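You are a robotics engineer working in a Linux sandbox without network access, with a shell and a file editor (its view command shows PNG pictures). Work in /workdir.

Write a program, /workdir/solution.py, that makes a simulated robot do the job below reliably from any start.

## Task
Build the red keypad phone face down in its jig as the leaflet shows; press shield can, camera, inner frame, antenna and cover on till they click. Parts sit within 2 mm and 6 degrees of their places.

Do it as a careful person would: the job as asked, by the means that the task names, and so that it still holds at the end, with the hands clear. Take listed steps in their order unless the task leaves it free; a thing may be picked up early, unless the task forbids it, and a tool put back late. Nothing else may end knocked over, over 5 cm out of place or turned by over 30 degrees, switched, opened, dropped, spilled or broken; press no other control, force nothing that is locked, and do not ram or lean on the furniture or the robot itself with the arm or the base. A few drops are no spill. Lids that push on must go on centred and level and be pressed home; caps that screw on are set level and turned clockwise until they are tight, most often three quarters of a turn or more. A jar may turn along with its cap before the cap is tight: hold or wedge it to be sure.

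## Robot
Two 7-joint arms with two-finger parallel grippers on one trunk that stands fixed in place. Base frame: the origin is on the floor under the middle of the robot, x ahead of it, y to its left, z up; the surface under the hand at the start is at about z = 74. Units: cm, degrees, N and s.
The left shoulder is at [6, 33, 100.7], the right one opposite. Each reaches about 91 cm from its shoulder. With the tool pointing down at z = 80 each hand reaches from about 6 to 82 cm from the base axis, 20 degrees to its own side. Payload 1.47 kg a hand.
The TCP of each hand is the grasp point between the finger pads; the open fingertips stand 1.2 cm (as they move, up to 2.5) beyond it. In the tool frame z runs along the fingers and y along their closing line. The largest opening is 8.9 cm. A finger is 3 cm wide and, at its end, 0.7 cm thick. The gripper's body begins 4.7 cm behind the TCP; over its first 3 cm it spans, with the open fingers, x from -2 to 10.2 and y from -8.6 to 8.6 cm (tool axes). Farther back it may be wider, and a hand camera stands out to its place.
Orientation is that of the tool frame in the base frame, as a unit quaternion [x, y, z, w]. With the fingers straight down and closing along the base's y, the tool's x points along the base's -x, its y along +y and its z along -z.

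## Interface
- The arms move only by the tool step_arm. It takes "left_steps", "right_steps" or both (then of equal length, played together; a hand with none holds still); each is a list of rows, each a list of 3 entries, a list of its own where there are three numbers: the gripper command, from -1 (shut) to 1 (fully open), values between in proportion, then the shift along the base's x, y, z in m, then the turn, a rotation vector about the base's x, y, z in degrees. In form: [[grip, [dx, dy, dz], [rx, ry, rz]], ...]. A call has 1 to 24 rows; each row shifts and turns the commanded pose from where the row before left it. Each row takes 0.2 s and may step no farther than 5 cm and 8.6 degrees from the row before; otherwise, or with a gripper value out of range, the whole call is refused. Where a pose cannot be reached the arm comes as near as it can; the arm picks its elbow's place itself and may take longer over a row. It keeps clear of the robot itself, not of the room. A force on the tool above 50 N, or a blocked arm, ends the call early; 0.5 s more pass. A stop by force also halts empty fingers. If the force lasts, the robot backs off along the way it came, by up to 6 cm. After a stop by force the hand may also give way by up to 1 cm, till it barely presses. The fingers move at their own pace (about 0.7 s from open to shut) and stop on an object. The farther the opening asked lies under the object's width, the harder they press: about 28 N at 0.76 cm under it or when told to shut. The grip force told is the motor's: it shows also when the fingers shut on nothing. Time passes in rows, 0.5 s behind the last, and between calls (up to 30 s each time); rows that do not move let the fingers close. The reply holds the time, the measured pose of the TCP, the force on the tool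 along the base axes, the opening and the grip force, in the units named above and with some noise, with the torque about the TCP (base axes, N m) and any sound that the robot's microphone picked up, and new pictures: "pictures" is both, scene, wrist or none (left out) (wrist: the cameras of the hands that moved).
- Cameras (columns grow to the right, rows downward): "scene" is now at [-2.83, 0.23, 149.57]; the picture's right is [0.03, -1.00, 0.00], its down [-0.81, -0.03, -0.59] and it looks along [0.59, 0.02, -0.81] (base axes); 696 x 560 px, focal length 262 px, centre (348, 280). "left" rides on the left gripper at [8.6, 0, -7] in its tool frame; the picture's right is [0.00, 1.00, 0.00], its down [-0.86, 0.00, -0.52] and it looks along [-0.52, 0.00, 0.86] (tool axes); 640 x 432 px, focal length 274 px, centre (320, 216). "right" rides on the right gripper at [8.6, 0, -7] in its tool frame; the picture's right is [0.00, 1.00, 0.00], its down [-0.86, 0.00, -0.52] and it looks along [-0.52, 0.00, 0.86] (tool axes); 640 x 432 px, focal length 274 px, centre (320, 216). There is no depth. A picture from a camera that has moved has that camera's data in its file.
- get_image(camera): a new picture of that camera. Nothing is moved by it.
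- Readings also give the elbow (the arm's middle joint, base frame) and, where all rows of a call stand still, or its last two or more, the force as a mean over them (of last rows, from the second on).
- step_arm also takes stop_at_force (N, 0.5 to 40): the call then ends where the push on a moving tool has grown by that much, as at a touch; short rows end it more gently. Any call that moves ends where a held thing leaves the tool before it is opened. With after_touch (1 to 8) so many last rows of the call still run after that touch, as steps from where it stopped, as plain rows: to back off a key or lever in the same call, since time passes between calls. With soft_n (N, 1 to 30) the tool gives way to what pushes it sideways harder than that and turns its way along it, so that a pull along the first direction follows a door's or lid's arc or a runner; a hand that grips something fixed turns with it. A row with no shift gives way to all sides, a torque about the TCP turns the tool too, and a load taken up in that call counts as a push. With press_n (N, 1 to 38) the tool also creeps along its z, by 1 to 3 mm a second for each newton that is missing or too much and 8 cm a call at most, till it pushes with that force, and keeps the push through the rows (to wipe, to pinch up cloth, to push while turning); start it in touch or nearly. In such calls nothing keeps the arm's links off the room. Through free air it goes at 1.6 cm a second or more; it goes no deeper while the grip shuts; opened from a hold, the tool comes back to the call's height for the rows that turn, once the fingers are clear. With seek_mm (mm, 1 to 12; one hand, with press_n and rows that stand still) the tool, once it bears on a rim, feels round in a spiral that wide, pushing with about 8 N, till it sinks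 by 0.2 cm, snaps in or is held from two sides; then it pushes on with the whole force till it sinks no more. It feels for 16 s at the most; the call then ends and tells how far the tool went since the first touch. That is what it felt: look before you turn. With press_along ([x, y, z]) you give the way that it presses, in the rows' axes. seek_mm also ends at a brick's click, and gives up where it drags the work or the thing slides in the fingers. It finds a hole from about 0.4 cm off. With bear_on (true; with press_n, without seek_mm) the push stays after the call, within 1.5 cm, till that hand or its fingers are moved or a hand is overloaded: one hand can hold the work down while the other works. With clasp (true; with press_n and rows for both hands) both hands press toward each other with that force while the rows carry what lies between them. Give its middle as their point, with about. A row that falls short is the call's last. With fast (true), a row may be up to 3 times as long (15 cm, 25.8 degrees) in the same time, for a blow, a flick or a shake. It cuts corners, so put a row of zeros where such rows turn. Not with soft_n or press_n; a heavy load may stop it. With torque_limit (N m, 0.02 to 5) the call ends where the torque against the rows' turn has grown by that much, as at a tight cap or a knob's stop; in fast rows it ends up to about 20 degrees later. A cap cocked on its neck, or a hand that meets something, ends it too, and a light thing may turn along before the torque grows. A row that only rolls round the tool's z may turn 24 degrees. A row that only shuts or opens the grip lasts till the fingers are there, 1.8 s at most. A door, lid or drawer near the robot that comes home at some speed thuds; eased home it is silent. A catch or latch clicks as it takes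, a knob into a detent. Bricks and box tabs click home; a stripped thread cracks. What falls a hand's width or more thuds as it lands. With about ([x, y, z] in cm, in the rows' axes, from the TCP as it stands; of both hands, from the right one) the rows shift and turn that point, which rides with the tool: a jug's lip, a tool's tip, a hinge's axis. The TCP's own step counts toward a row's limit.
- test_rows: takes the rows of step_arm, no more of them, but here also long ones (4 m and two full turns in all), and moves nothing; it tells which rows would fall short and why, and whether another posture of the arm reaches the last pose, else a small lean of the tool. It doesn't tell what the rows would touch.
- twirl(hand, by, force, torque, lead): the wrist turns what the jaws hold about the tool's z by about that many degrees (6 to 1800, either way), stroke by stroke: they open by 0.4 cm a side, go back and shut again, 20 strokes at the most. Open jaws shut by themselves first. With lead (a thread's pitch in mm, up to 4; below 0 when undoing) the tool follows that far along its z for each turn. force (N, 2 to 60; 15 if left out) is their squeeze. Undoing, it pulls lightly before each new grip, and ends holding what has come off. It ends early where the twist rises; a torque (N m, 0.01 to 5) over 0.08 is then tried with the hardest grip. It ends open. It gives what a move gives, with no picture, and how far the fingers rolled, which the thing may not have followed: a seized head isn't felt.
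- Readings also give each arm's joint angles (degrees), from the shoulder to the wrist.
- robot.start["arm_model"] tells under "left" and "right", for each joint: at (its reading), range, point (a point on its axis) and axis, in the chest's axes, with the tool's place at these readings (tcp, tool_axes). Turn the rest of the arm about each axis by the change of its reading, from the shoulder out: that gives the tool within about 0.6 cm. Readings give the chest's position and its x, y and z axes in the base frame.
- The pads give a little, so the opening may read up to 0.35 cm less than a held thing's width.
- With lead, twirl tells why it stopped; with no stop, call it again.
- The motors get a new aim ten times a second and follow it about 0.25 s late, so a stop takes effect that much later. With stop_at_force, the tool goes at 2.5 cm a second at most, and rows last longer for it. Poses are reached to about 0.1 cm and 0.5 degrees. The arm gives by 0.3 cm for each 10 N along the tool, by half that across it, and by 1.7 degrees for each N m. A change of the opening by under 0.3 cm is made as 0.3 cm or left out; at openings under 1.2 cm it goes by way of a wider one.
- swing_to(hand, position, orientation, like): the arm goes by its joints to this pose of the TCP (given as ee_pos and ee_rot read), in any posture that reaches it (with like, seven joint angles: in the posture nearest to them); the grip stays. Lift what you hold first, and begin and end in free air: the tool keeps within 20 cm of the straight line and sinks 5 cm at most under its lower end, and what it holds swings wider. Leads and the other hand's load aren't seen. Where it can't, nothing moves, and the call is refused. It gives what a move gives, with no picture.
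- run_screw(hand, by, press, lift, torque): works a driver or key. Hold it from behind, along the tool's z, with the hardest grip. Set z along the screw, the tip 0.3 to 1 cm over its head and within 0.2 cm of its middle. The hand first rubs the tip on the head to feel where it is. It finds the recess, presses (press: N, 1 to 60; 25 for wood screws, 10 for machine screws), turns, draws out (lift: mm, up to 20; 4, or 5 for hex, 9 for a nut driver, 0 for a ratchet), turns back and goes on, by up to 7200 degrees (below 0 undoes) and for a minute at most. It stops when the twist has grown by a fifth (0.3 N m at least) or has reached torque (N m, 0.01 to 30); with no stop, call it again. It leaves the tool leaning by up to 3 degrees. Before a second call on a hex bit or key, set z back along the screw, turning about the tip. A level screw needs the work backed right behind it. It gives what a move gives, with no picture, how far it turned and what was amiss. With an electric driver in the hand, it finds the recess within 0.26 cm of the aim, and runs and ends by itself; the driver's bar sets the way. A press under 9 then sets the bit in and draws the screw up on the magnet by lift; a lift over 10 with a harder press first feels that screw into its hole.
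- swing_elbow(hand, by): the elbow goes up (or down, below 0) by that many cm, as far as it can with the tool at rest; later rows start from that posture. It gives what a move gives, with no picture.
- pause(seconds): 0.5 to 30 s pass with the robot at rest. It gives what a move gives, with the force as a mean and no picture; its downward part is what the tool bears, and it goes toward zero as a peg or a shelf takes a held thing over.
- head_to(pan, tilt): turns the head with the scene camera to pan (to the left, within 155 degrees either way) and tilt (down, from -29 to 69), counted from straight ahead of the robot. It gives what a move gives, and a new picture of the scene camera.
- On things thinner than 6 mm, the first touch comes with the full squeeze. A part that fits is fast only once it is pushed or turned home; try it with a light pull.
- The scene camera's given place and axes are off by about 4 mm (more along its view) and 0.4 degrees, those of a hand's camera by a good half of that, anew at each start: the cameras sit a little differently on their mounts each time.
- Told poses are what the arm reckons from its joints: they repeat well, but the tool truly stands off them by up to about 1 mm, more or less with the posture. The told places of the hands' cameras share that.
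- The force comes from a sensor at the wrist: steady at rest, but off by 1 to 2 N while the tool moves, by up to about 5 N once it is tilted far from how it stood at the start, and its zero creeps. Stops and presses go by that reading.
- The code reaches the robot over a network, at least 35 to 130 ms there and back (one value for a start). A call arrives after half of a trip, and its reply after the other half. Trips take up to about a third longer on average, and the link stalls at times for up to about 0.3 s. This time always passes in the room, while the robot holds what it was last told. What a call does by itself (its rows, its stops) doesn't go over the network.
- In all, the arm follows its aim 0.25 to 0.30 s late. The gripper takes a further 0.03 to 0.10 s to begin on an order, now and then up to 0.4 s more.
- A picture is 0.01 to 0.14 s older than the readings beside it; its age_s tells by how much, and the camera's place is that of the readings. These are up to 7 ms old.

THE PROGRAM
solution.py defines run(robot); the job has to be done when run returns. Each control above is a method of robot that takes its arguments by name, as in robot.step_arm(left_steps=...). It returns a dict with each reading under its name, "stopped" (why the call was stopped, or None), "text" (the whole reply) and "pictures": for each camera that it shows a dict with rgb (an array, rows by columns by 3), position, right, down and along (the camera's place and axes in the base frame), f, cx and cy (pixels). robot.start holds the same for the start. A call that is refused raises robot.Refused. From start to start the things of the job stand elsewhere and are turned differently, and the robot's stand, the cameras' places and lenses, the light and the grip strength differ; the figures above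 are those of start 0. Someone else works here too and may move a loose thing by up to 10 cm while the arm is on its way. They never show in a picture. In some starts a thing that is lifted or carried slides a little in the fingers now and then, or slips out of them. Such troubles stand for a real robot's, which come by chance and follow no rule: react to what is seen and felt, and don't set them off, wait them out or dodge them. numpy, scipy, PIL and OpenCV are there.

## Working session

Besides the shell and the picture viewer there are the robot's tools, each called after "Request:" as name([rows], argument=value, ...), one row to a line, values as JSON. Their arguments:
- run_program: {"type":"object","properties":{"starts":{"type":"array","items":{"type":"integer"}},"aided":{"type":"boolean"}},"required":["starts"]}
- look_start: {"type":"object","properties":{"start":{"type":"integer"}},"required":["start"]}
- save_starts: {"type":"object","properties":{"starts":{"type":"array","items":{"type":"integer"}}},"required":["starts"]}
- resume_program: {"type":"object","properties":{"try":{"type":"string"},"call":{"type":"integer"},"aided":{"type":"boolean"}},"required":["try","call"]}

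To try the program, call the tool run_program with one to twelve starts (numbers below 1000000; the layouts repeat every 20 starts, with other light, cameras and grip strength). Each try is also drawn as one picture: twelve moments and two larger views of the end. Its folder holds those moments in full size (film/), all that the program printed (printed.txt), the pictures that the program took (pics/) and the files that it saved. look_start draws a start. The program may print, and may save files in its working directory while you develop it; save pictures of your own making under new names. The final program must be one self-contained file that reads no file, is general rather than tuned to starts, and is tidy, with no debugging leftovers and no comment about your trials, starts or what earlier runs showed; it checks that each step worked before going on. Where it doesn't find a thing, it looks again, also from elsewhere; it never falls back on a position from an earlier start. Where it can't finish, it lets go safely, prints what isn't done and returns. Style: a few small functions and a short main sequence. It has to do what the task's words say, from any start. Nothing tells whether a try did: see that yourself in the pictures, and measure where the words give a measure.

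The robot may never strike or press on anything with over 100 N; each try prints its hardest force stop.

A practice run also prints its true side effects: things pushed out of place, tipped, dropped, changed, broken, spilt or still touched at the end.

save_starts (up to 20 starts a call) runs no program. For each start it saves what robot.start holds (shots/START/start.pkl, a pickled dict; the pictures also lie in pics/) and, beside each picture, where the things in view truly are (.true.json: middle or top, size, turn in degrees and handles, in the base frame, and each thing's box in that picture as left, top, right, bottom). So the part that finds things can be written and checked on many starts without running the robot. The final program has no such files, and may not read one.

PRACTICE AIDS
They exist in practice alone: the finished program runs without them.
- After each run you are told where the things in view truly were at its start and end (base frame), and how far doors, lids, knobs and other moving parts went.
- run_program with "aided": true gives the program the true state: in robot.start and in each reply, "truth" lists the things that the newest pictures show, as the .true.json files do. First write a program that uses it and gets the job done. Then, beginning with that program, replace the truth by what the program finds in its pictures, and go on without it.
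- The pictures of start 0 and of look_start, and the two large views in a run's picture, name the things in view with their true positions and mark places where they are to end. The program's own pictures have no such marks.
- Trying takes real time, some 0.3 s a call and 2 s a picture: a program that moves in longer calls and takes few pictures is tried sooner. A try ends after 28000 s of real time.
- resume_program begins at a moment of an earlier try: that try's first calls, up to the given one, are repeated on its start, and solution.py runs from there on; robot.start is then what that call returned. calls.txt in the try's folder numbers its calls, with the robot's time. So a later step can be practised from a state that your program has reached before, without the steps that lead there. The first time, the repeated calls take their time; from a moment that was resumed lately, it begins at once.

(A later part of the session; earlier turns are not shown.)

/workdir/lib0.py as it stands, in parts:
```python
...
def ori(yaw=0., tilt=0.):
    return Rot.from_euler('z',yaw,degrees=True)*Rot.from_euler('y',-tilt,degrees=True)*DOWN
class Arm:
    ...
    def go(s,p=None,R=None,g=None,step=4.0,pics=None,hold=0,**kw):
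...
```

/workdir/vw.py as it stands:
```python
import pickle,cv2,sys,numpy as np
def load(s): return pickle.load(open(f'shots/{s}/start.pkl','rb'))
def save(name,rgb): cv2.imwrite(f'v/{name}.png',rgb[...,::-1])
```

```bash
cd /workdir; cat runs/005_start3/printed.txt
```

```text
x+ [0.02 0.   0.  ] [-0.06 -0.01 -0.04] err [-0.08 -0.01 -0.04] [0.115 0.115 0.115] [77.9, 32.6, -42.8, 108.2, 28.6, 50.3, -159.4]
x+ [0.04 0.   0.  ] [ 0.03  0.01 -0.04] err [-0.01  0.01 -0.04] [0.115 0.115 0.115] [77.7, 32.8, -42.7, 108.0, 28.7, 50.4, -159.4]
x+ [0.06 0.   0.  ] [ 0.03  0.01 -0.04] err [-0.03  0.01 -0.04] [0.115 0.115 0.115] [77.7, 32.8, -42.7, 108.0, 28.7, 50.4, -159.4]
x+ [0.08 0.   0.  ] [ 0.03  0.01 -0.03] err [-0.05  0.01 -0.03] [0.115 0.115 0.115] [77.7, 32.8, -42.7, 108.0, 28.7, 50.4, -159.4]
x+ [0.1 0.  0. ] [ 0.03  0.01 -0.03] err [-0.07  0.01 -0.03] [0.115 0.115 0.115] [77.7, 32.8, -42.7, 108.0, 28.7, 50.4, -159.4]
x+ [0.12 0.   0.  ] [ 0.03  0.01 -0.03] err [-0.09  0.01 -0.03] [0.115 0.115 0.115] [77.7, 32.8, -42.7, 108.0, 28.7, 50.4, -159.4]
x+ [0.14 0.   0.  ] [ 0.13  0.02 -0.05] err [-0.01  0.02 -0.05] [0.115 0.115 0.115] [77.5, 32.9, -42.7, 107.8, 28.7, 50.5, -159.4]
x+ [0.16 0.   0.  ] [ 0.13  0.03 -0.05] err [-0.03  0.03 -0.05] [0.115 0.115 0.115] [77.6, 32.9, -42.7, 107.8, 28.7, 50.5, -159.4]
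x+ [0.18 0.   0.  ] [ 0.14  0.03 -0.04] err [-0.04  0.03 -0.04] [0.115 0.115 0.115] [77.6, 32.9, -42.7, 107.8, 28.7, 50.5, -159.4]
x+ [0.2 0.  0. ] [ 0.14  0.03 -0.04] err [-0.06  0.03 -0.04] [0.115 0.115 0.115] [77.6, 32.9, -42.7, 107.8, 28.7, 50.5, -159.4]
x+ [0.22 0.   0.  ] [ 0.13  0.03 -0.04] err [-0.09  0.03 -0.04] [0.115 0.115 0.115] [77.6, 32.9, -42.7, 107.8, 28.7, 50.5, -159.4]
x+ [0.24 0.   0.  ] [ 0.23  0.01 -0.05] err [-0.01  0.01 -0.05] [0.115 0.115 0.115] [77.4, 33.1, -42.6, 107.5, 28.7, 50.6, -159.5]
x+ [0.26 0.   0.  ] [ 0.23  0.03 -0.05] err [-0.03  0.03 -0.05] [0.115 0.115 0.115] [77.4, 33.1, -42.6, 107.5, 28.7, 50.6, -159.5]
x+ [0.28 0.   0.  ] [ 0.23  0.03 -0.04] err [-0.05  0.03 -0.04] [0.115 0.115 0.115] [77.4, 33.1, -42.6, 107.5, 28.7, 50.6, -159.5]
x+ [0.3 0.  0. ] [ 0.23  0.03 -0.04] err [-0.07  0.03 -0.04] [0.115 0.115 0.115] [77.4, 33.1, -42.6, 107.5, 28.7, 50.6, -159.5]
x+ [0.32 0.   0.  ] [ 0.23  0.03 -0.04] err [-0.09  0.03 -0.04] [0.115 0.115 0.115] [77.4, 33.1, -42.6, 107.5, 28.7, 50.6, -159.5]
x+ [0.34 0.   0.  ] [ 0.36 -0.04 -0.03] err [ 0.02 -0.04 -0.03] [0.115 0.115 0.115] [77.2, 33.1, -42.5, 107.4, 28.7, 50.6, -159.6]
x+ [0.36 0.   0.  ] [ 0.35 -0.02 -0.04] err [-0.01 -0.02 -0.04] [0.115 0.115 0.115] [77.2, 33.1, -42.6, 107.4, 28.7, 50.6, -159.6]
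x+ [0.38 0.   0.  ] [ 0.35 -0.02 -0.04] err [-0.03 -0.02 -0.04] [0.115 0.115 0.115] [77.2, 33.1, -42.6, 107.4, 28.7, 50.6, -159.6]
x+ [0.4 0.  0. ] [ 0.35 -0.02 -0.04] err [-0.05 -0.02 -0.04] [0.115 0.115 0.115] [77.2, 33.1, -42.6, 107.4, 28.7, 50.6, -159.6]
x- [0.38 0.   0.  ] [ 0.35 -0.02 -0.03] err [-0.03 -0.02 -0.03] [0.115 0.115 0.115] [77.2, 33.1, -42.6, 107.4, 28.7, 50.6, -159.6]
x- [0.36 0.   0.  ] [ 0.35 -0.02 -0.04] err [-0.01 -0.02 -0.04] [0.115 0.115 0.115] [77.2, 33.1, -42.6, 107.4, 28.7, 50.6, -159.6]
x- [0.34 0.   0.  ] [ 0.35 -0.02 -0.03] err [ 0.01 -0.02 -0.03] [0.115 0.115 0.115] [77.2, 33.1, -42.6, 107.4, 28.7, 50.6, -159.6]
x- [0.32 0.   0.  ] [ 0.35 -0.02 -0.04] err [ 0.03 -0.02 -0.04] [0.115 0.115 0.115] [77.2, 33.1, -42.6, 107.4, 28.7, 50.6, -159.6]
x- [0.3 0.  0. ] [ 0.22  0.05 -0.03] err [-0.08  0.05 -0.03] [0.115 0.115 0.115] [77.4, 33.0, -42.5, 107.5, 28.7, 50.5, -159.5]
x- [0.28 0.   0.  ] [ 0.24  0.04 -0.03] err [-0.04  0.04 -0.03] [0.115 0.115 0.115] [77.3, 33.0, -42.5, 107.5, 28.7, 50.6, -159.5]
x- [0.26 0.   0.  ] [ 0.23  0.04 -0.04] err [-0.03  0.04 -0.04] [0.115 0.115 0.115] [77.3, 33.0, -42.5, 107.5, 28.7, 50.6, -159.5]
x- [0.24 0.   0.  ] [ 0.23  0.04 -0.04] err [-0.01  0.04 -0.04] [0.115 0.115 0.115] [77.3, 33.0, -42.5, 107.5, 28.7, 50.6, -159.5]
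x- [0.22 0.   0.  ] [ 0.23  0.04 -0.03] err [ 0.01  0.04 -0.03] [0.115 0.115 0.115] [77.3, 33.0, -42.5, 107.5, 28.7, 50.6, -159.5]
x- [0.2 0.  0. ] [ 0.13  0.04 -0.03] err [-0.07  0.04 -0.03] [0.115 0.    0.115] [77.5, 32.9, -42.6, 107.8, 28.6, 50.4, -159.4]
x- [0.18 0.   0.  ] [ 0.14  0.03 -0.03] err [-0.04  0.03 -0.03] [0.115 0.115 0.115] [77.5, 32.9, -42.6, 107.8, 28.6, 50.5, -159.4]
x- [0.16 0.   0.  ] [ 0.14  0.03 -0.04] err [-0.02  0.03 -0.04] [0.115 0.115 0.115] [77.5, 32.9, -42.6, 107.8, 28.6, 50.5, -159.4]
x- [0.14 0.   0.  ] [ 0.14  0.03 -0.03] err [ 0.    0.03 -0.03] [0.115 0.115 0.115] [77.5, 32.9, -42.6, 107.8, 28.6, 50.5, -159.4]
x- [0.12 0.   0.  ] [ 0.14  0.03 -0.03] err [ 0.02  0.03 -0.03] [0.115 0.115 0.115] [77.5, 32.9, -42.6, 107.8, 28.6, 50.5, -159.4]
x- [0.1 0.  0. ] [ 0.03 -0.01 -0.05] err [-0.07 -0.01 -0.05] [0.115 0.115 0.115] [77.6, 32.7, -42.6, 108.0, 28.5, 50.3, -159.3]
x- [0.08 0.   0.  ] [ 0.03 -0.02 -0.05] err [-0.05 -0.02 -0.05] [0.115 0.115 0.115] [77.6, 32.7, -42.6, 108.0, 28.5, 50.3, -159.3]
x- [0.06 0.   0.  ] [ 0.03 -0.02 -0.05] err [-0.03 -0.02 -0.05] [0.115 0.115 0.115] [77.6, 32.7, -42.6, 108.0, 28.5, 50.3, -159.3]
x- [0.04 0.   0.  ] [ 0.03 -0.02 -0.05] err [-0.01 -0.02 -0.05] [0.115 0.115 0.115] [77.6, 32.7, -42.6, 108.0, 28.5, 50.3, -159.3]
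x- [0.02 0.   0.  ] [ 0.03 -0.02 -0.05] err [ 0.01 -0.02 -0.05] [0.115 0.115 0.115] [77.6, 32.7, -42.6, 108.0, 28.5, 50.3, -159.3]
x- [-0.  0.  0.] [-0.07 -0.03 -0.04] err [-0.07 -0.03 -0.04] [0.115 0.115 0.115] [77.8, 32.6, -42.6, 108.2, 28.5, 50.2, -159.3]
z- [-0.    0.   -0.05] [-0.07 -0.03 -0.03] err [-0.07 -0.03  0.02] [0.115 0.115 0.115] [77.7, 32.6, -42.6, 108.2, 28.5, 50.2, -159.3]
z- [-0.   0.  -0.1] [-0.06 -0.03 -0.14] err [-0.06 -0.03 -0.04] [0.115 0.115 0.115] [77.7, 32.7, -42.5, 108.3, 28.6, 50.1, -159.3]
z- [-0.    0.   -0.15] [-0.06 -0.03 -0.13] err [-0.06 -0.03  0.02] [0.115 0.115 0.115] [77.7, 32.7, -42.5, 108.3, 28.6, 50.1, -159.3]
z- [-0.   0.  -0.2] [-0.08  0.   -0.24] err [-0.08  0.   -0.04] [0.115 0.115 0.115] [77.6, 32.8, -42.4, 108.3, 28.6, 50.0, -159.3]
z- [-0.    0.   -0.25] [-0.08  0.01 -0.23] err [-0.08  0.01  0.02] [0.115 0.115 0.115] [77.6, 32.7, -42.4, 108.3, 28.6, 50.0, -159.3]
z- [-0.   0.  -0.3] [-0.07  0.   -0.36] err [-0.07  0.   -0.06] [0.115 0.115 0.115] [77.5, 32.8, -42.3, 108.3, 28.7, 49.9, -159.4]
z- [-0.    0.   -0.35] [-0.07  0.   -0.35] err [-0.07  0.    0.  ] [0.115 0.115 0.115] [77.5, 32.8, -42.3, 108.3, 28.7, 49.9, -159.4]
z- [-0.   0.  -0.4] [-0.07 -0.03 -0.44] err [-0.07 -0.03 -0.04] [0.115 0.115 0.115] [77.5, 32.9, -42.2, 108.3, 28.8, 49.8, -159.4]
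z- [-0.    0.   -0.45] [-0.07 -0.02 -0.43] err [-0.07 -0.02  0.02] [0.115 0.115 0.115] [77.5, 32.9, -42.2, 108.3, 28.8, 49.8, -159.4]
z- [-0.   0.  -0.5] [-0.07  0.   -0.53] err [-0.07  0.   -0.03] [0.115 0.115 0.115] [77.4, 33.0, -42.1, 108.3, 28.9, 49.7, -159.5]
z- [-0.    0.   -0.55] [-0.06  0.01 -0.52] err [-0.06  0.01  0.03] [0.115 0.115 0.115] [77.4, 33.0, -42.1, 108.3, 28.8, 49.7, -159.5]
z- [-0.   0.  -0.6] [-0.05 -0.03 -0.64] err [-0.05 -0.03 -0.04] [0.115 0.115 0.115] [77.3, 33.1, -42.0, 108.4, 28.9, 49.6, -159.5]
z+ [-0.    0.   -0.55] [-0.05 -0.02 -0.64] err [-0.05 -0.02 -0.09] [0.115 0.115 0.115] [77.3, 33.1, -42.0, 108.4, 28.9, 49.6, -159.5]
z+ [-0.   0.  -0.5] [-0.05 -0.01 -0.52] err [-0.05 -0.01 -0.02] [0.115 0.115 0.115] [77.4, 33.0, -42.1, 108.3, 28.8, 49.7, -159.5]
z+ [-0.    0.   -0.45] [-0.06 -0.01 -0.52] err [-0.06 -0.01 -0.07] [0.115 0.115 0.115] [77.4, 33.0, -42.1, 108.3, 28.8, 49.7, -159.5]
z+ [-0.   0.  -0.4] [-0.05  0.   -0.43] err [-0.05  0.   -0.03] [0.115 0.115 0.115] [77.4, 32.9, -42.2, 108.3, 28.7, 49.8, -159.4]
z+ [-0.    0.   -0.35] [-0.06  0.   -0.43] err [-0.06  0.   -0.08] [0.115 0.115 0.115] [77.4, 32.9, -42.2, 108.3, 28.7, 49.8, -159.4]
z+ [-0.   0.  -0.3] [-0.06 -0.03 -0.32] err [-0.06 -0.03 -0.02] [0.115 0.115 0.115] [77.4, 32.8, -42.2, 108.3, 28.6, 49.9, -159.3]
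z+ [-0.    0.   -0.25] [-0.06 -0.03 -0.32] err [-0.06 -0.03 -0.07] [0.115 0.115 0.115] [77.4, 32.8, -42.2, 108.3, 28.6, 49.9, -159.3]
z+ [-0.   0.  -0.2] [-0.04 -0.01 -0.21] err [-0.04 -0.01 -0.01] [0.115 0.115 0.115] [77.5, 32.7, -42.3, 108.3, 28.5, 50.0, -159.2]
z+ [-0.    0.   -0.15] [-0.04 -0.01 -0.21] err [-0.04 -0.01 -0.06] [0.115 0.115 0.115] [77.5, 32.7, -42.3, 108.3, 28.5, 50.0, -159.2]
z+ [-0.   0.  -0.1] [-0.04 -0.02 -0.11] err [-0.04 -0.02 -0.01] [0.115 0.115 0.115] [77.5, 32.6, -42.3, 108.2, 28.4, 50.1, -159.2]
z+ [-0.    0.   -0.05] [-0.04 -0.02 -0.11] err [-0.04 -0.02 -0.06] [0.115 0.115 0.115] [77.5, 32.6, -42.3, 108.2, 28.4, 50.1, -159.2]
z+ [-0.  0. -0.] [-0.04  0.01 -0.03] err [-0.04  0.01 -0.03] [0.115 0.115 0.115] [77.5, 32.4, -42.4, 108.2, 28.3, 50.2, -159.1]
Z- [-0.  0. -1.] [-0.01  0.02 -1.03] err [-0.01  0.02 -0.03] [0.115 0.115 0.   ] [76.7, 33.5, -41.3, 108.3, 29.0, 49.1, -159.5]
Z+ [-0.  0.  0.] [-0.04  0.02 -0.04] err [-0.04  0.02 -0.04] [0.115 0.    0.115] [77.2, 32.3, -41.9, 108.3, 27.9, 50.0, -158.9]
Z- [-0.  0. -1.] [ 0.    0.02 -1.02] err [ 0.    0.02 -0.02] [0.115 0.115 0.   ] [77.7, 33.9, -42.5, 108.2, 29.9, 49.5, -160.1]
Z+ [-0.  0.  0.] [-0.07 -0.07 -0.04] err [-0.07 -0.07 -0.04] [0.115 0.    0.115] [78.1, 32.7, -43.0, 108.3, 28.8, 50.2, -159.5]
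Z- [-0.  0. -1.] [-0.04 -0.04 -1.02] err [-0.04 -0.04 -0.02] [0.115 0.115 0.   ] [77.3, 33.6, -42.1, 108.4, 29.5, 49.3, -159.9]
Z+ [-0.  0.  0.] [-0.07 -0.06 -0.07] err [-0.07 -0.06 -0.07] [0.115 0.    0.115] [77.7, 32.5, -42.6, 108.3, 28.5, 50.1, -159.3]
Z- [-0.  0. -1.] [-0.07 -0.04 -1.05] err [-0.07 -0.04 -0.05] [0.115 0.115 0.   ] [77.0, 33.5, -41.6, 108.4, 29.2, 49.1, -159.7]
Z+ [-0.  0.  0.] [-0.07  0.01 -0.04] err [-0.07  0.01 -0.04] [0.229 0.    0.115] [77.4, 32.4, -42.2, 108.3, 28.1, 50.1, -159.1]
Z-slow [-0.  0. -1.] [-0.02  0.   -1.08] err [-0.02  0.   -0.08] [0.115 0.115 0.115] [76.6, 33.4, -41.1, 108.4, 28.9, 49.0, -159.5]
Z+slow [-0.  0.  0.] [-0.06 -0.01  0.  ] err [-0.06 -0.01  0.  ] [0.115 0.    0.115] [78.3, 32.8, -43.2, 108.1, 29.0, 50.4, -159.6]
Z-slow [-0.  0. -1.] [-0.04 -0.01 -1.07] err [-0.04 -0.01 -0.07] [0.115 0.115 0.115] [77.5, 33.8, -42.2, 108.3, 29.7, 49.3, -160.0]
Z+slow [-0.  0.  0.] [-0.04 -0.01  0.  ] err [-0.04 -0.01  0.  ] [0.115 0.    0.115] [77.9, 32.6, -42.8, 108.2, 28.6, 50.3, -159.3]
Z-slow [-0.  0. -1.] [-0.05 -0.02 -1.02] err [-0.05 -0.02 -0.02] [0.115 0.115 0.115] [77.2, 33.6, -41.8, 108.4, 29.3, 49.2, -159.7]
Z+slow [-0.  0.  0.] [-0.02 -0.03 -0.07] err [-0.02 -0.03 -0.07] [0.115 0.    0.115] [77.5, 32.5, -42.3, 108.3, 28.3, 50.1, -159.1]
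Z-slow [-0.  0. -1.] [-0.04  0.   -1.08] err [-0.04  0.   -0.08] [0.115 0.115 0.115] [76.7, 33.5, -41.3, 108.4, 29.0, 49.0, -159.6]
Z+slow [-0.  0.  0.] [-0.03  0.01 -0.06] err [-0.03  0.01 -0.06] [0.115 0.    0.115] [77.1, 32.3, -41.9, 108.2, 27.9, 50.0, -158.9]
Z-saf [-0.  0. -1.] [ 0.02 -0.02 -1.08] err [ 0.02 -0.02 -0.08] [0.115 0.115 0.115] [77.4, 33.9, -42.2, 108.3, 29.8, 49.3, -160.1]
Z+saf [-0.  0.  0.] [ 0.02 -0.02 -0.06] err [ 0.02 -0.02 -0.06] [0.115 0.    0.115] [77.8, 32.7, -42.8, 108.1, 28.7, 50.3, -159.4]
Z-saf [-0.  0. -1.] [-0.1   0.01 -1.04] err [-0.1   0.01 -0.04] [0.115 0.115 0.115] [77.2, 33.6, -41.8, 108.5, 29.4, 49.1, -159.8]
Z+saf [-0.  0.  0.] [ 0.01  0.   -0.05] err [ 0.01  0.   -0.05] [0.115 0.    0.115] [77.4, 32.6, -42.3, 108.1, 28.3, 50.2, -159.2]
Z-saf [-0.  0. -1.] [-0.03  0.03 -1.04] err [-0.03  0.03 -0.04] [0.115 0.115 0.115] [76.8, 33.4, -41.4, 108.4, 29.0, 49.1, -159.5]
Z+saf [-0.  0.  0.] [-0.04  0.03 -0.01] err [-0.04  0.03 -0.01] [0.115 0.    0.115] [77.1, 32.3, -41.9, 108.2, 27.9, 50.1, -158.9]
Z-soft [-0.  0. -1.] [-0.03  0.03 -1.  ] err [-0.03  0.03  0.  ] [0.115 0.115 0.115] [76.4, 33.3, -41.0, 108.4, 28.6, 49.0, -159.3]
Z+soft [-0.  0.  0.] [-0.01  0.02 -0.06] err [-0.01  0.02 -0.06] [0.115 0.    0.115] [76.7, 32.2, -41.4, 108.2, 27.6, 49.9, -158.7]
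Z-soft [-0.  0. -1.] [ 0.    0.02 -1.08] err [ 0.    0.02 -0.08] [0.115 0.115 0.115] [76.0, 33.2, -40.5, 108.4, 28.3, 48.8, -159.1]
Z+soft [-0.  0.  0.] [-0.03 -0.02 -0.02] err [-0.03 -0.02 -0.02] [0.115 0.    0.115] [76.4, 31.9, -41.0, 108.3, 27.2, 49.8, -158.5]
Z-soft [-0.  0. -1.] [-0.05  0.   -1.08] err [-0.05  0.   -0.08] [0.115 0.115 0.115] [75.7, 33.0, -40.0, 108.5, 28.0, 48.7, -158.9]
Z+soft [-0.  0.  0.] [-0.07 -0.04 -0.04] err [-0.07 -0.04 -0.04] [0.115 0.    0.115] [76.1, 31.7, -40.6, 108.4, 26.9, 49.6, -158.3]
pause [-0.06 -0.05 -0.04]
pause [-0.06 -0.05 -0.04]
pause [-0.06 -0.04 -0.04]
```

```bash
cd /workdir; python3 -c "
from vw import *
for c in ('left','right'):
  ims=[]
  for s in range(20):
    a=load(s)['pictures'][c]['rgb'].copy()
    g=a.astype(float).mean(2)
    gx=np.hypot(*np.gradient(g))
    print(c,s,'sharp',np.percentile(gx,99.8).round(1),'noise',np.median(np.abs(g-cv2.medianBlur(g.astype('float32'),5))).round(2))
    a=cv2.resize(a,None,fx=.6,fy=.6,interpolation=cv2.INTER_AREA); cv2.putText(a,str(s),(5,25),0,1,(255,255,0),2); ims.append(a)
  save(c,np.vstack([np.hstack(ims[i:i+5]) for i in range(0,20,5)]))
" | paste - - - -
```

```text
left 0 sharp 91.2 noise 0.67	left 1 sharp 113.8 noise 0.67	left 2 sharp 105.5 noise 1.0	left 3 sharp 74.7 noise 0.67
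left 4 sharp 69.7 noise 0.67	left 5 sharp 89.7 noise 1.67	left 6 sharp 97.1 noise 1.67	left 7 sharp 51.8 noise 1.33
left 8 sharp 61.0 noise 1.0	left 9 sharp 50.2 noise 1.0	left 10 sharp 69.4 noise 0.67	left 11 sharp 64.6 noise 1.0
left 12 sharp 80.8 noise 0.33	left 13 sharp 64.5 noise 1.0	left 14 sharp 64.8 noise 0.67	left 15 sharp 74.9 noise 0.67
left 16 sharp 82.0 noise 1.33	left 17 sharp 52.0 noise 0.33	left 18 sharp 38.1 noise 0.67	left 19 sharp 121.9 noise 1.67
right 0 sharp 70.1 noise 0.67	right 1 sharp 73.9 noise 0.67	right 2 sharp 108.2 noise 0.67	right 3 sharp 51.6 noise 0.33
right 4 sharp 79.4 noise 1.0	right 5 sharp 57.5 noise 1.33	right 6 sharp 74.1 noise 1.0	right 7 sharp 84.0 noise 0.67
right 8 sharp 57.7 noise 0.67	right 9 sharp 86.8 noise 1.0	right 10 sharp 72.4 noise 1.33	right 11 sharp 61.9 noise 0.33
right 12 sharp 52.6 noise 1.0	right 13 sharp 60.8 noise 1.0	right 14 sharp 79.1 noise 0.33	right 15 sharp 47.3 noise 1.33
right 16 sharp 113.9 noise 1.0	right 17 sharp 57.4 noise 0.67	right 18 sharp 56.2 noise 1.0	right 19 sharp 91.7 noise 1.33
```

View /workdir/v/left.png

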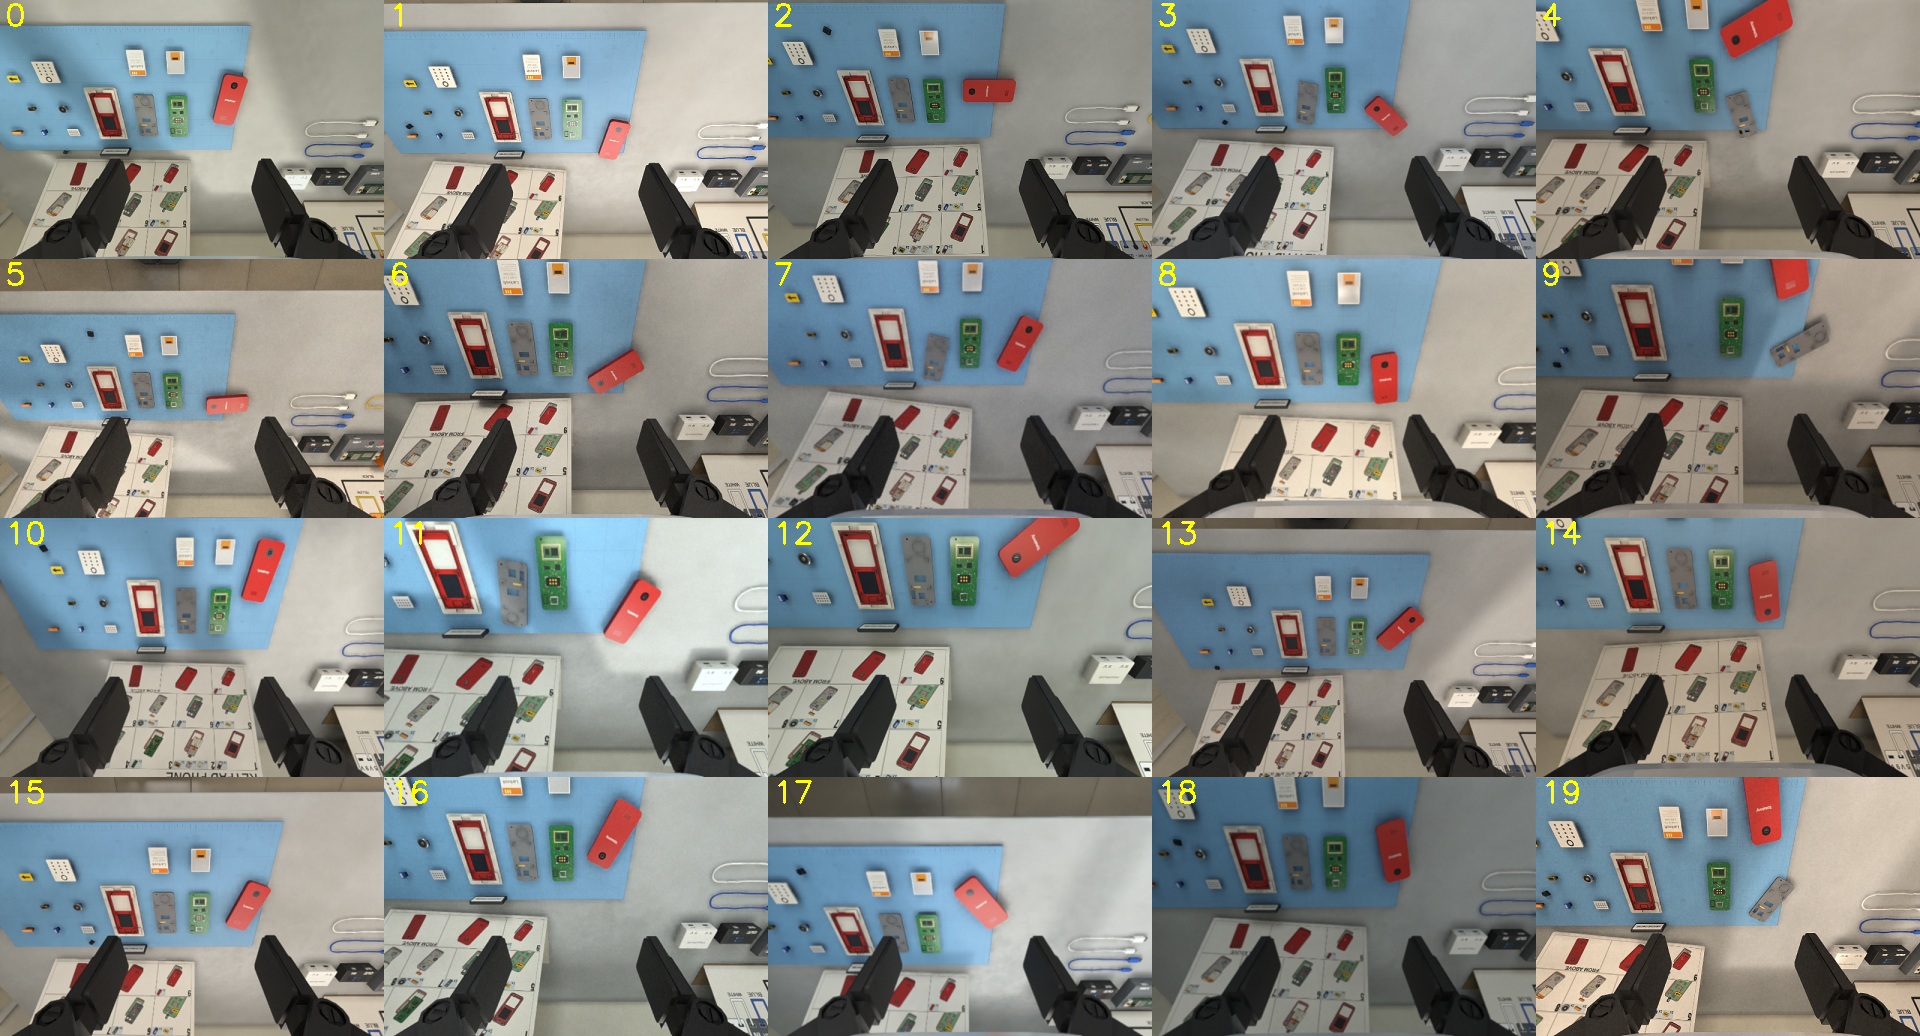

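View /workdir/v/right.png

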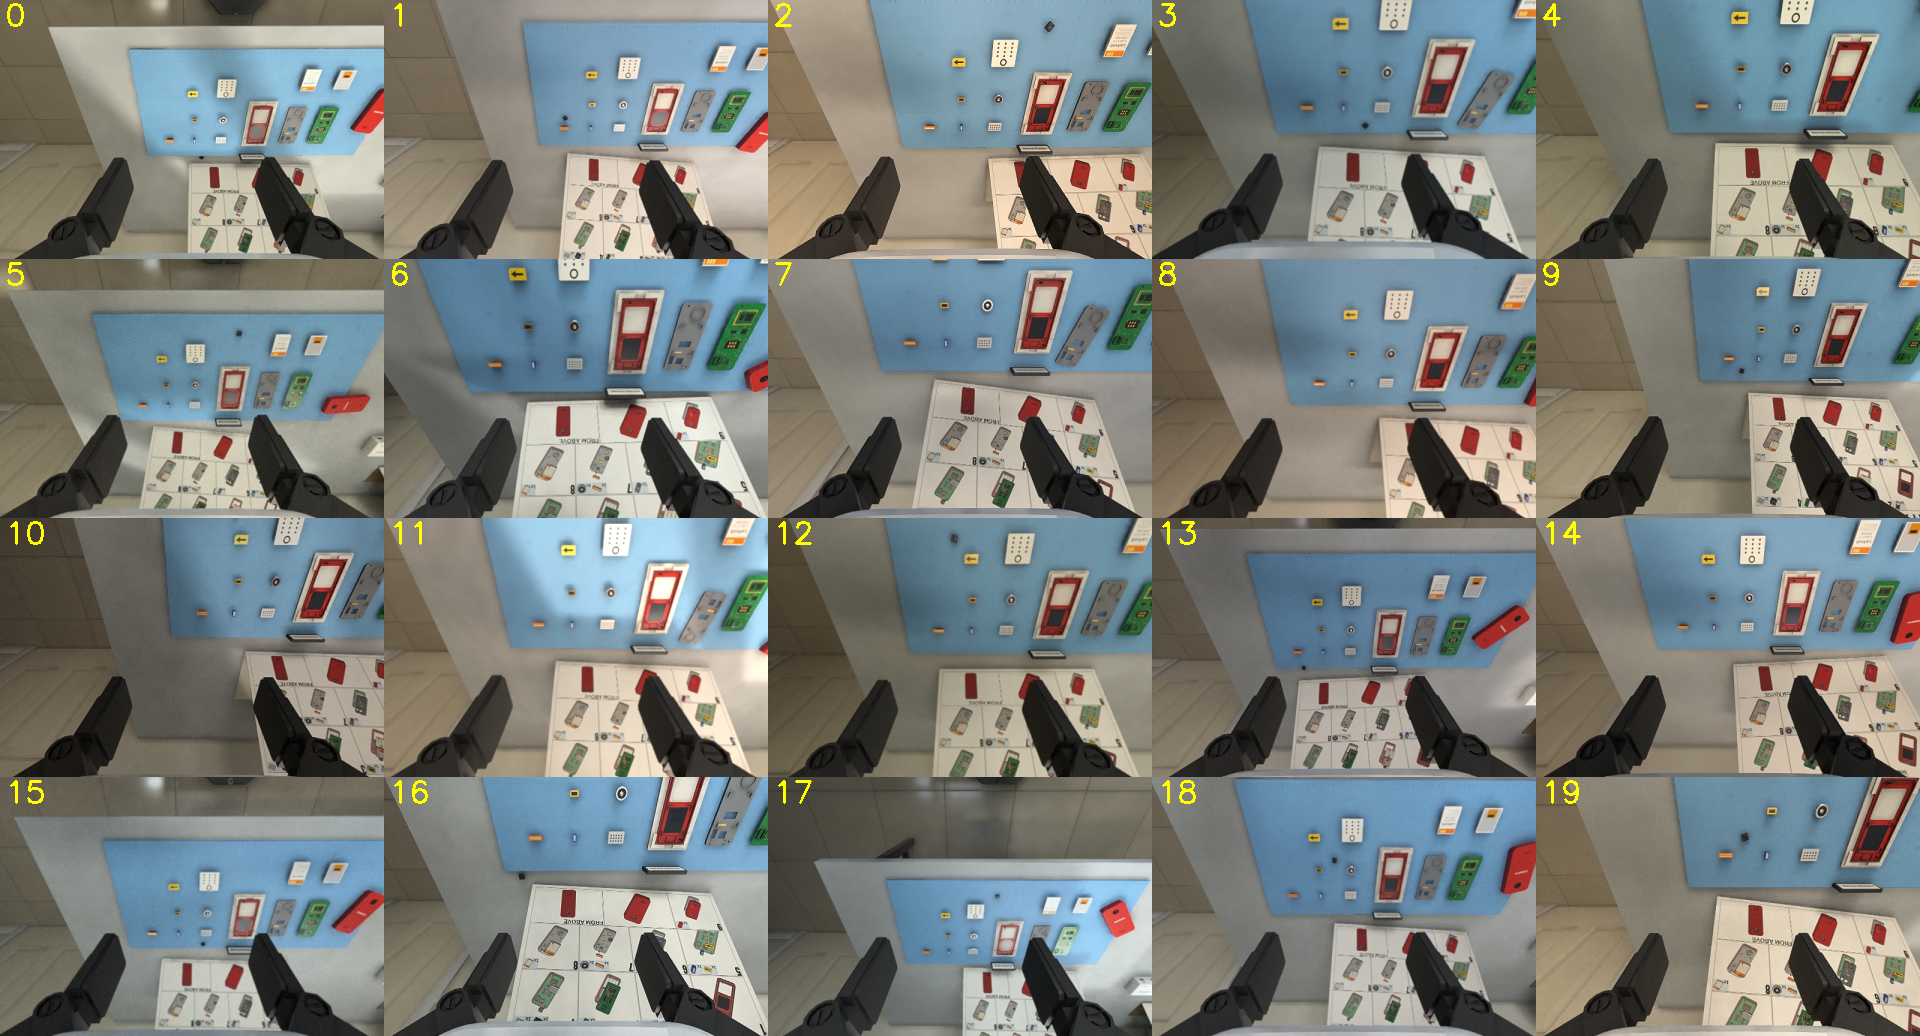

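```bash
cd /workdir; cat lib0.py > solution.py; cat >> solution.py <<'E'
np.set_printoptions(precision=3,suppress=True,linewidth=200)
def run(robot):
    L=Arm(robot,'left'); A=Arm(robot,'right')
    out={}
    T={t['name']:np.array(t['centre']) for t in robot.start['truth']}
    def shot(H,n):
        p=robot.get_image(camera=H.side)['pictures'][H.side]; p.pop('truth',None); out[n]=p; p['tcp']=H.p; p['q']=H.R.as_quat(); p['side']=H.side
    def rz(yaw): return Rot.from_euler('z',yaw,degrees=True)
    def series(H,items,yaw,tilt,back,z):
        H.go(np.r_[H.p[:2],90]); 
        H.go(np.r_[H.p[:2],90],ori(yaw,tilt))
        for n,c in items:
            R=ori(yaw,tilt)
            cam=np.array(c,float)-rz(yaw).apply([back,0,0])
            p=cam-R.apply([8.6,0,-7]); p[2]=z
            if np.linalg.norm(p-H.p)>8 or H.p[2]>z+2: H.go(np.r_[H.p[:2],z+3]); H.go(p+[0,0,3],R)
            H.go(p,R,hold=1); shot(H,f'{n}_{H.side[0]}_{yaw}_{tilt}_{back}')
            if np.linalg.norm(H.p-p)>.3: print('short',n,yaw,tilt,H.p-p)
    sh=T['red face shell']
    L.go([35,45,105],ori())
    shell=[('shellA',sh+[-4,0,0]),('shellB',sh),('shellC',sh+[4,0,0])]
    small=[(n.split()[-1],T[n]) for n in ('square camera','white keymat','yellow sim card','gold earpiece','round loudspeaker','shield can','blue vibration motor','orange antenna')]
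    series(A,small+shell,0,0,0,79.6)
    series(A,shell+small[::-1],0,0,7,79.2)
    series(A,small+shell,0,30,4.5,79.4)
    series(A,shell,-90,30,5,79.4)
    series(A,small[::-1],-90,30,4,79.4)
    series(A,shell,-90,0,0,79.6)
    series(A,shell,55,30,5,79.4)
    A.go(np.r_[A.p[:2],95]); A.go([35,-50,105],ori())
    b=T['green main board']; f=T['grey inner frame']; c=T['red battery cover']
    big=[('screen',T['small screen']),('battery',T['white battery pack'])]+[('frame'+k,f+[d,0,0]) for k,d in zip('ABC',(-4,0,4))]+[('board'+k,b+[d,0,0]) for k,d in zip('CBA',(4,0,-4))]+[('cover',c)]
    series(L,big,0,0,0,79.4)
    series(L,big[::-1]+shell[1:2],0,0,7,79.2)
    series(L,big,0,30,4.5,79.2)
    series(L,big[::-1],-90,30,5,79.2)
    series(L,big[-1:],-90,0,0,79.4)
    L.go(np.r_[L.p[:2],95])
    pickle.dump(out,open('d.pkl','wb'))
E
```

```text
(no output)
```

Request:
run_program(starts=[2], aided=true)

```text
start 2: the program ran to its end; ended at 254 s after 300 calls; force stops 0; side effects: none; picture: runs/006_start2/film.png
truly, at the start (base frame, cm): gold earpiece middle [47.0, -24.5, 75.5], turned -90.0 degrees; small screen middle [36.0, 12.5, 75.5], turned -90.0 degrees; white keymat middle [38.0, -16.5, 75.5], turned -90.0 degrees; green main board middle [49.5, 12.5, 75.5], turned -90.0 degrees; blue vibration motor middle [54.0, -24.5, 75.6], turned -90.0 degrees; yellow sim card middle [39.5, -25.0, 75.3], turned -90.0 degrees; round loudspeaker middle [47.0, -16.5, 75.5], turned -90.0 degrees; white battery pack middle [36.0, 4.0, 75.5], turned -90.0 degrees; shield can middle [54.0, -16.5, 75.2], turned -90.0 degrees; square camera middle [33.7, -8.9, 75.0], turned -37.0 degrees; grey inner frame middle [49.5, 4.0, 75.0], turned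 -90.0 degrees; orange antenna middle [54.0, -32.0, 75.5], turned -90.0 degrees; red battery cover middle [46.4, 26.0, 75.4], turned 180.0 degrees; red face shell middle [49.0, -6.0, 75.9], turned -90.0 degrees; blue job board middle [45.0, -6.0, 75.9], turned -90.0 degrees; keypad phone leaflet middle [73.6, 4.4, 87.3], turned -88.0 degrees
truly, at the end (base frame, cm): gold earpiece middle [47.0, -24.5, 75.5], turned -90.0 degrees; small screen middle [36.0, 12.5, 75.5], turned -90.0 degrees; white keymat middle [38.0, -16.5, 75.5], turned -90.0 degrees; green main board middle [49.5, 12.5, 75.5], turned -90.0 degrees; blue vibration motor middle [54.0, -24.5, 75.6], turned -90.0 degrees; yellow sim card middle [39.5, -25.0, 75.3], turned -90.0 degrees; round loudspeaker middle [47.0, -16.5, 75.5], turned -90.0 degrees; white battery pack middle [36.0, 4.0, 75.5], turned -90.0 degrees; shield can middle [54.0, -16.5, 75.2], turned -90.0 degrees; square camera middle [33.7, -8.9, 75.0], turned -37.0 degrees; grey inner frame middle [55.1, 7.0, 75.0], turned -87.0 degrees; orange antenna middle [54.0, -32.0, 75.5], turned -90.0 degrees; red battery cover middle [46.4, 26.0, 75.4], turned 180.0 degrees; keypad phone leaflet middle [73.6, 4.4, 87.3], turned -88.0 degrees; red face shell middle [49.0, -6.0, 75.9], turned -90.0 degrees; blue job board middle [45.0, -6.0, 75.9], turned -90.0 degrees
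short cover -90 30 [6.51  5.928 2.97 ]
short boardA -90 30 [ 7.33  19.078  3.03 ]
short boardB -90 30 [ 3.33  18.798  3.02 ]
short boardC -90 30 [-0.45  18.468  3.02 ]
short frameC -90 30 [-0.3   25.918  3.03 ]
short frameB -90 30 [ 3.58  24.798  2.93 ]
short frameA -90 30 [ 7.23  23.458  3.02 ]
short battery -90 30 [13.79  19.228  2.69 ]
short screen -90 30 [13.44  10.438  2.9  ]
short cover -90 0 [ 3.08 -0.24  3.01]
```

```bash
cd /workdir; cp runs/006_start2/d.pkl d2.pkl; python3 -c "
from vw import *
d=pickle.load(open('d2.pkl','rb'))
print(list(d))
f=lambda k:d[k]['rgb'][::-1,::-1]
z=lambda a,s:cv2.resize(a,None,fx=s,fy=s,interpolation=cv2.INTER_CUBIC)
save('a',np.vstack([np.hstack([z(f(i)[200:432,160:480],3) for i in r]) for r in (('shellA_r_0_30_4.5','shellC_r_0_30_4.5'),('shellA_r_-90_30_5','shellC_r_-90_30_5'))]))
save('b',np.vstack([np.hstack([z(f(i+'_r_0_30_4.5')[260:432,230:410],2.6) for i in r]) for r in (('camera','keymat','card','earpiece'),('loudspeaker','can','motor','antenna'))]+[np.hstack([z(f(i+'_r_-90_30_4')[260:432,230:410],2.6) for i in r]) for r in (('camera','keymat','card','earpiece'),('loudspeaker','can','motor','antenna'))]))
"
```

```text
['camera_r_0_0_0', 'keymat_r_0_0_0', 'card_r_0_0_0', 'earpiece_r_0_0_0', 'loudspeaker_r_0_0_0', 'can_r_0_0_0', 'motor_r_0_0_0', 'antenna_r_0_0_0', 'shellA_r_0_0_0', 'shellB_r_0_0_0', 'shellC_r_0_0_0', 'shellA_r_0_0_7', 'shellB_r_0_0_7', 'shellC_r_0_0_7', 'antenna_r_0_0_7', 'motor_r_0_0_7', 'can_r_0_0_7', 'loudspeaker_r_0_0_7', 'earpiece_r_0_0_7', 'card_r_0_0_7', 'keymat_r_0_0_7', 'camera_r_0_0_7', 'camera_r_0_30_4.5', 'keymat_r_0_30_4.5', 'card_r_0_30_4.5', 'earpiece_r_0_30_4.5', 'loudspeaker_r_0_30_4.5', 'can_r_0_30_4.5', 'motor_r_0_30_4.5', 'antenna_r_0_30_4.5', 'shellA_r_0_30_4.5', 'shellB_r_0_30_4.5',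 'shellC_r_0_30_4.5', 'shellA_r_-90_30_5', 'shellB_r_-90_30_5', 'shellC_r_-90_30_5', 'antenna_r_-90_30_4', 'motor_r_-90_30_4', 'can_r_-90_30_4', 'loudspeaker_r_-90_30_4', 'earpiece_r_-90_30_4', 'card_r_-90_30_4', 'keymat_r_-90_30_4', 'camera_r_-90_30_4', 'shellA_r_-90_0_0', 'shellB_r_-90_0_0', 'shellC_r_-90_0_0', 'shellA_r_55_30_5', 'shellB_r_55_30_5', 'shellC_r_55_30_5', 'screen_l_0_0_0', 'battery_l_0_0_0', 'frameA_l_0_0_0', 'frameB_l_0_0_0', 'frameC_l_0_0_0', 'boardC_l_0_0_0', 'boardB_l_0_0_0', 'boardA_l_0_0_0', 'cover_l_0_0_0', 'cover_l_0_0_7', 'boardA_l_0_0_7', 'boardB_l_0_0_7', 'boardC_l_0_0_7', 'frameC_l_0_0_7', 'frameB_l_0_0_7', 'frameA_l_0_0_7', 'battery_l_0_0_7', 'screen_l_0_0_7', 'shellB_l_0_0_7', 'screen_l_0_30_4.5', 'battery_l_0_30_4.5', 'frameA_l_0_30_4.5', 'frameB_l_0_30_4.5', 'frameC_l_0_30_4.5', 'boardC_l_0_30_4.5', 'boardB_l_0_30_4.5', 'boardA_l_0_30_4.5', 'cover_l_0_30_4.5', 'cover_l_-90_30_5', 'boardA_l_-90_30_5', 'boardB_l_-90_30_5', 'boardC_l_-90_30_5', 'frameC_l_-90_30_5', 'frameB_l_-90_30_5', 'frameA_l_-90_30_5', 'battery_l_-90_30_5', 'screen_l_-90_30_5', 'cover_l_-90_0_0']
```

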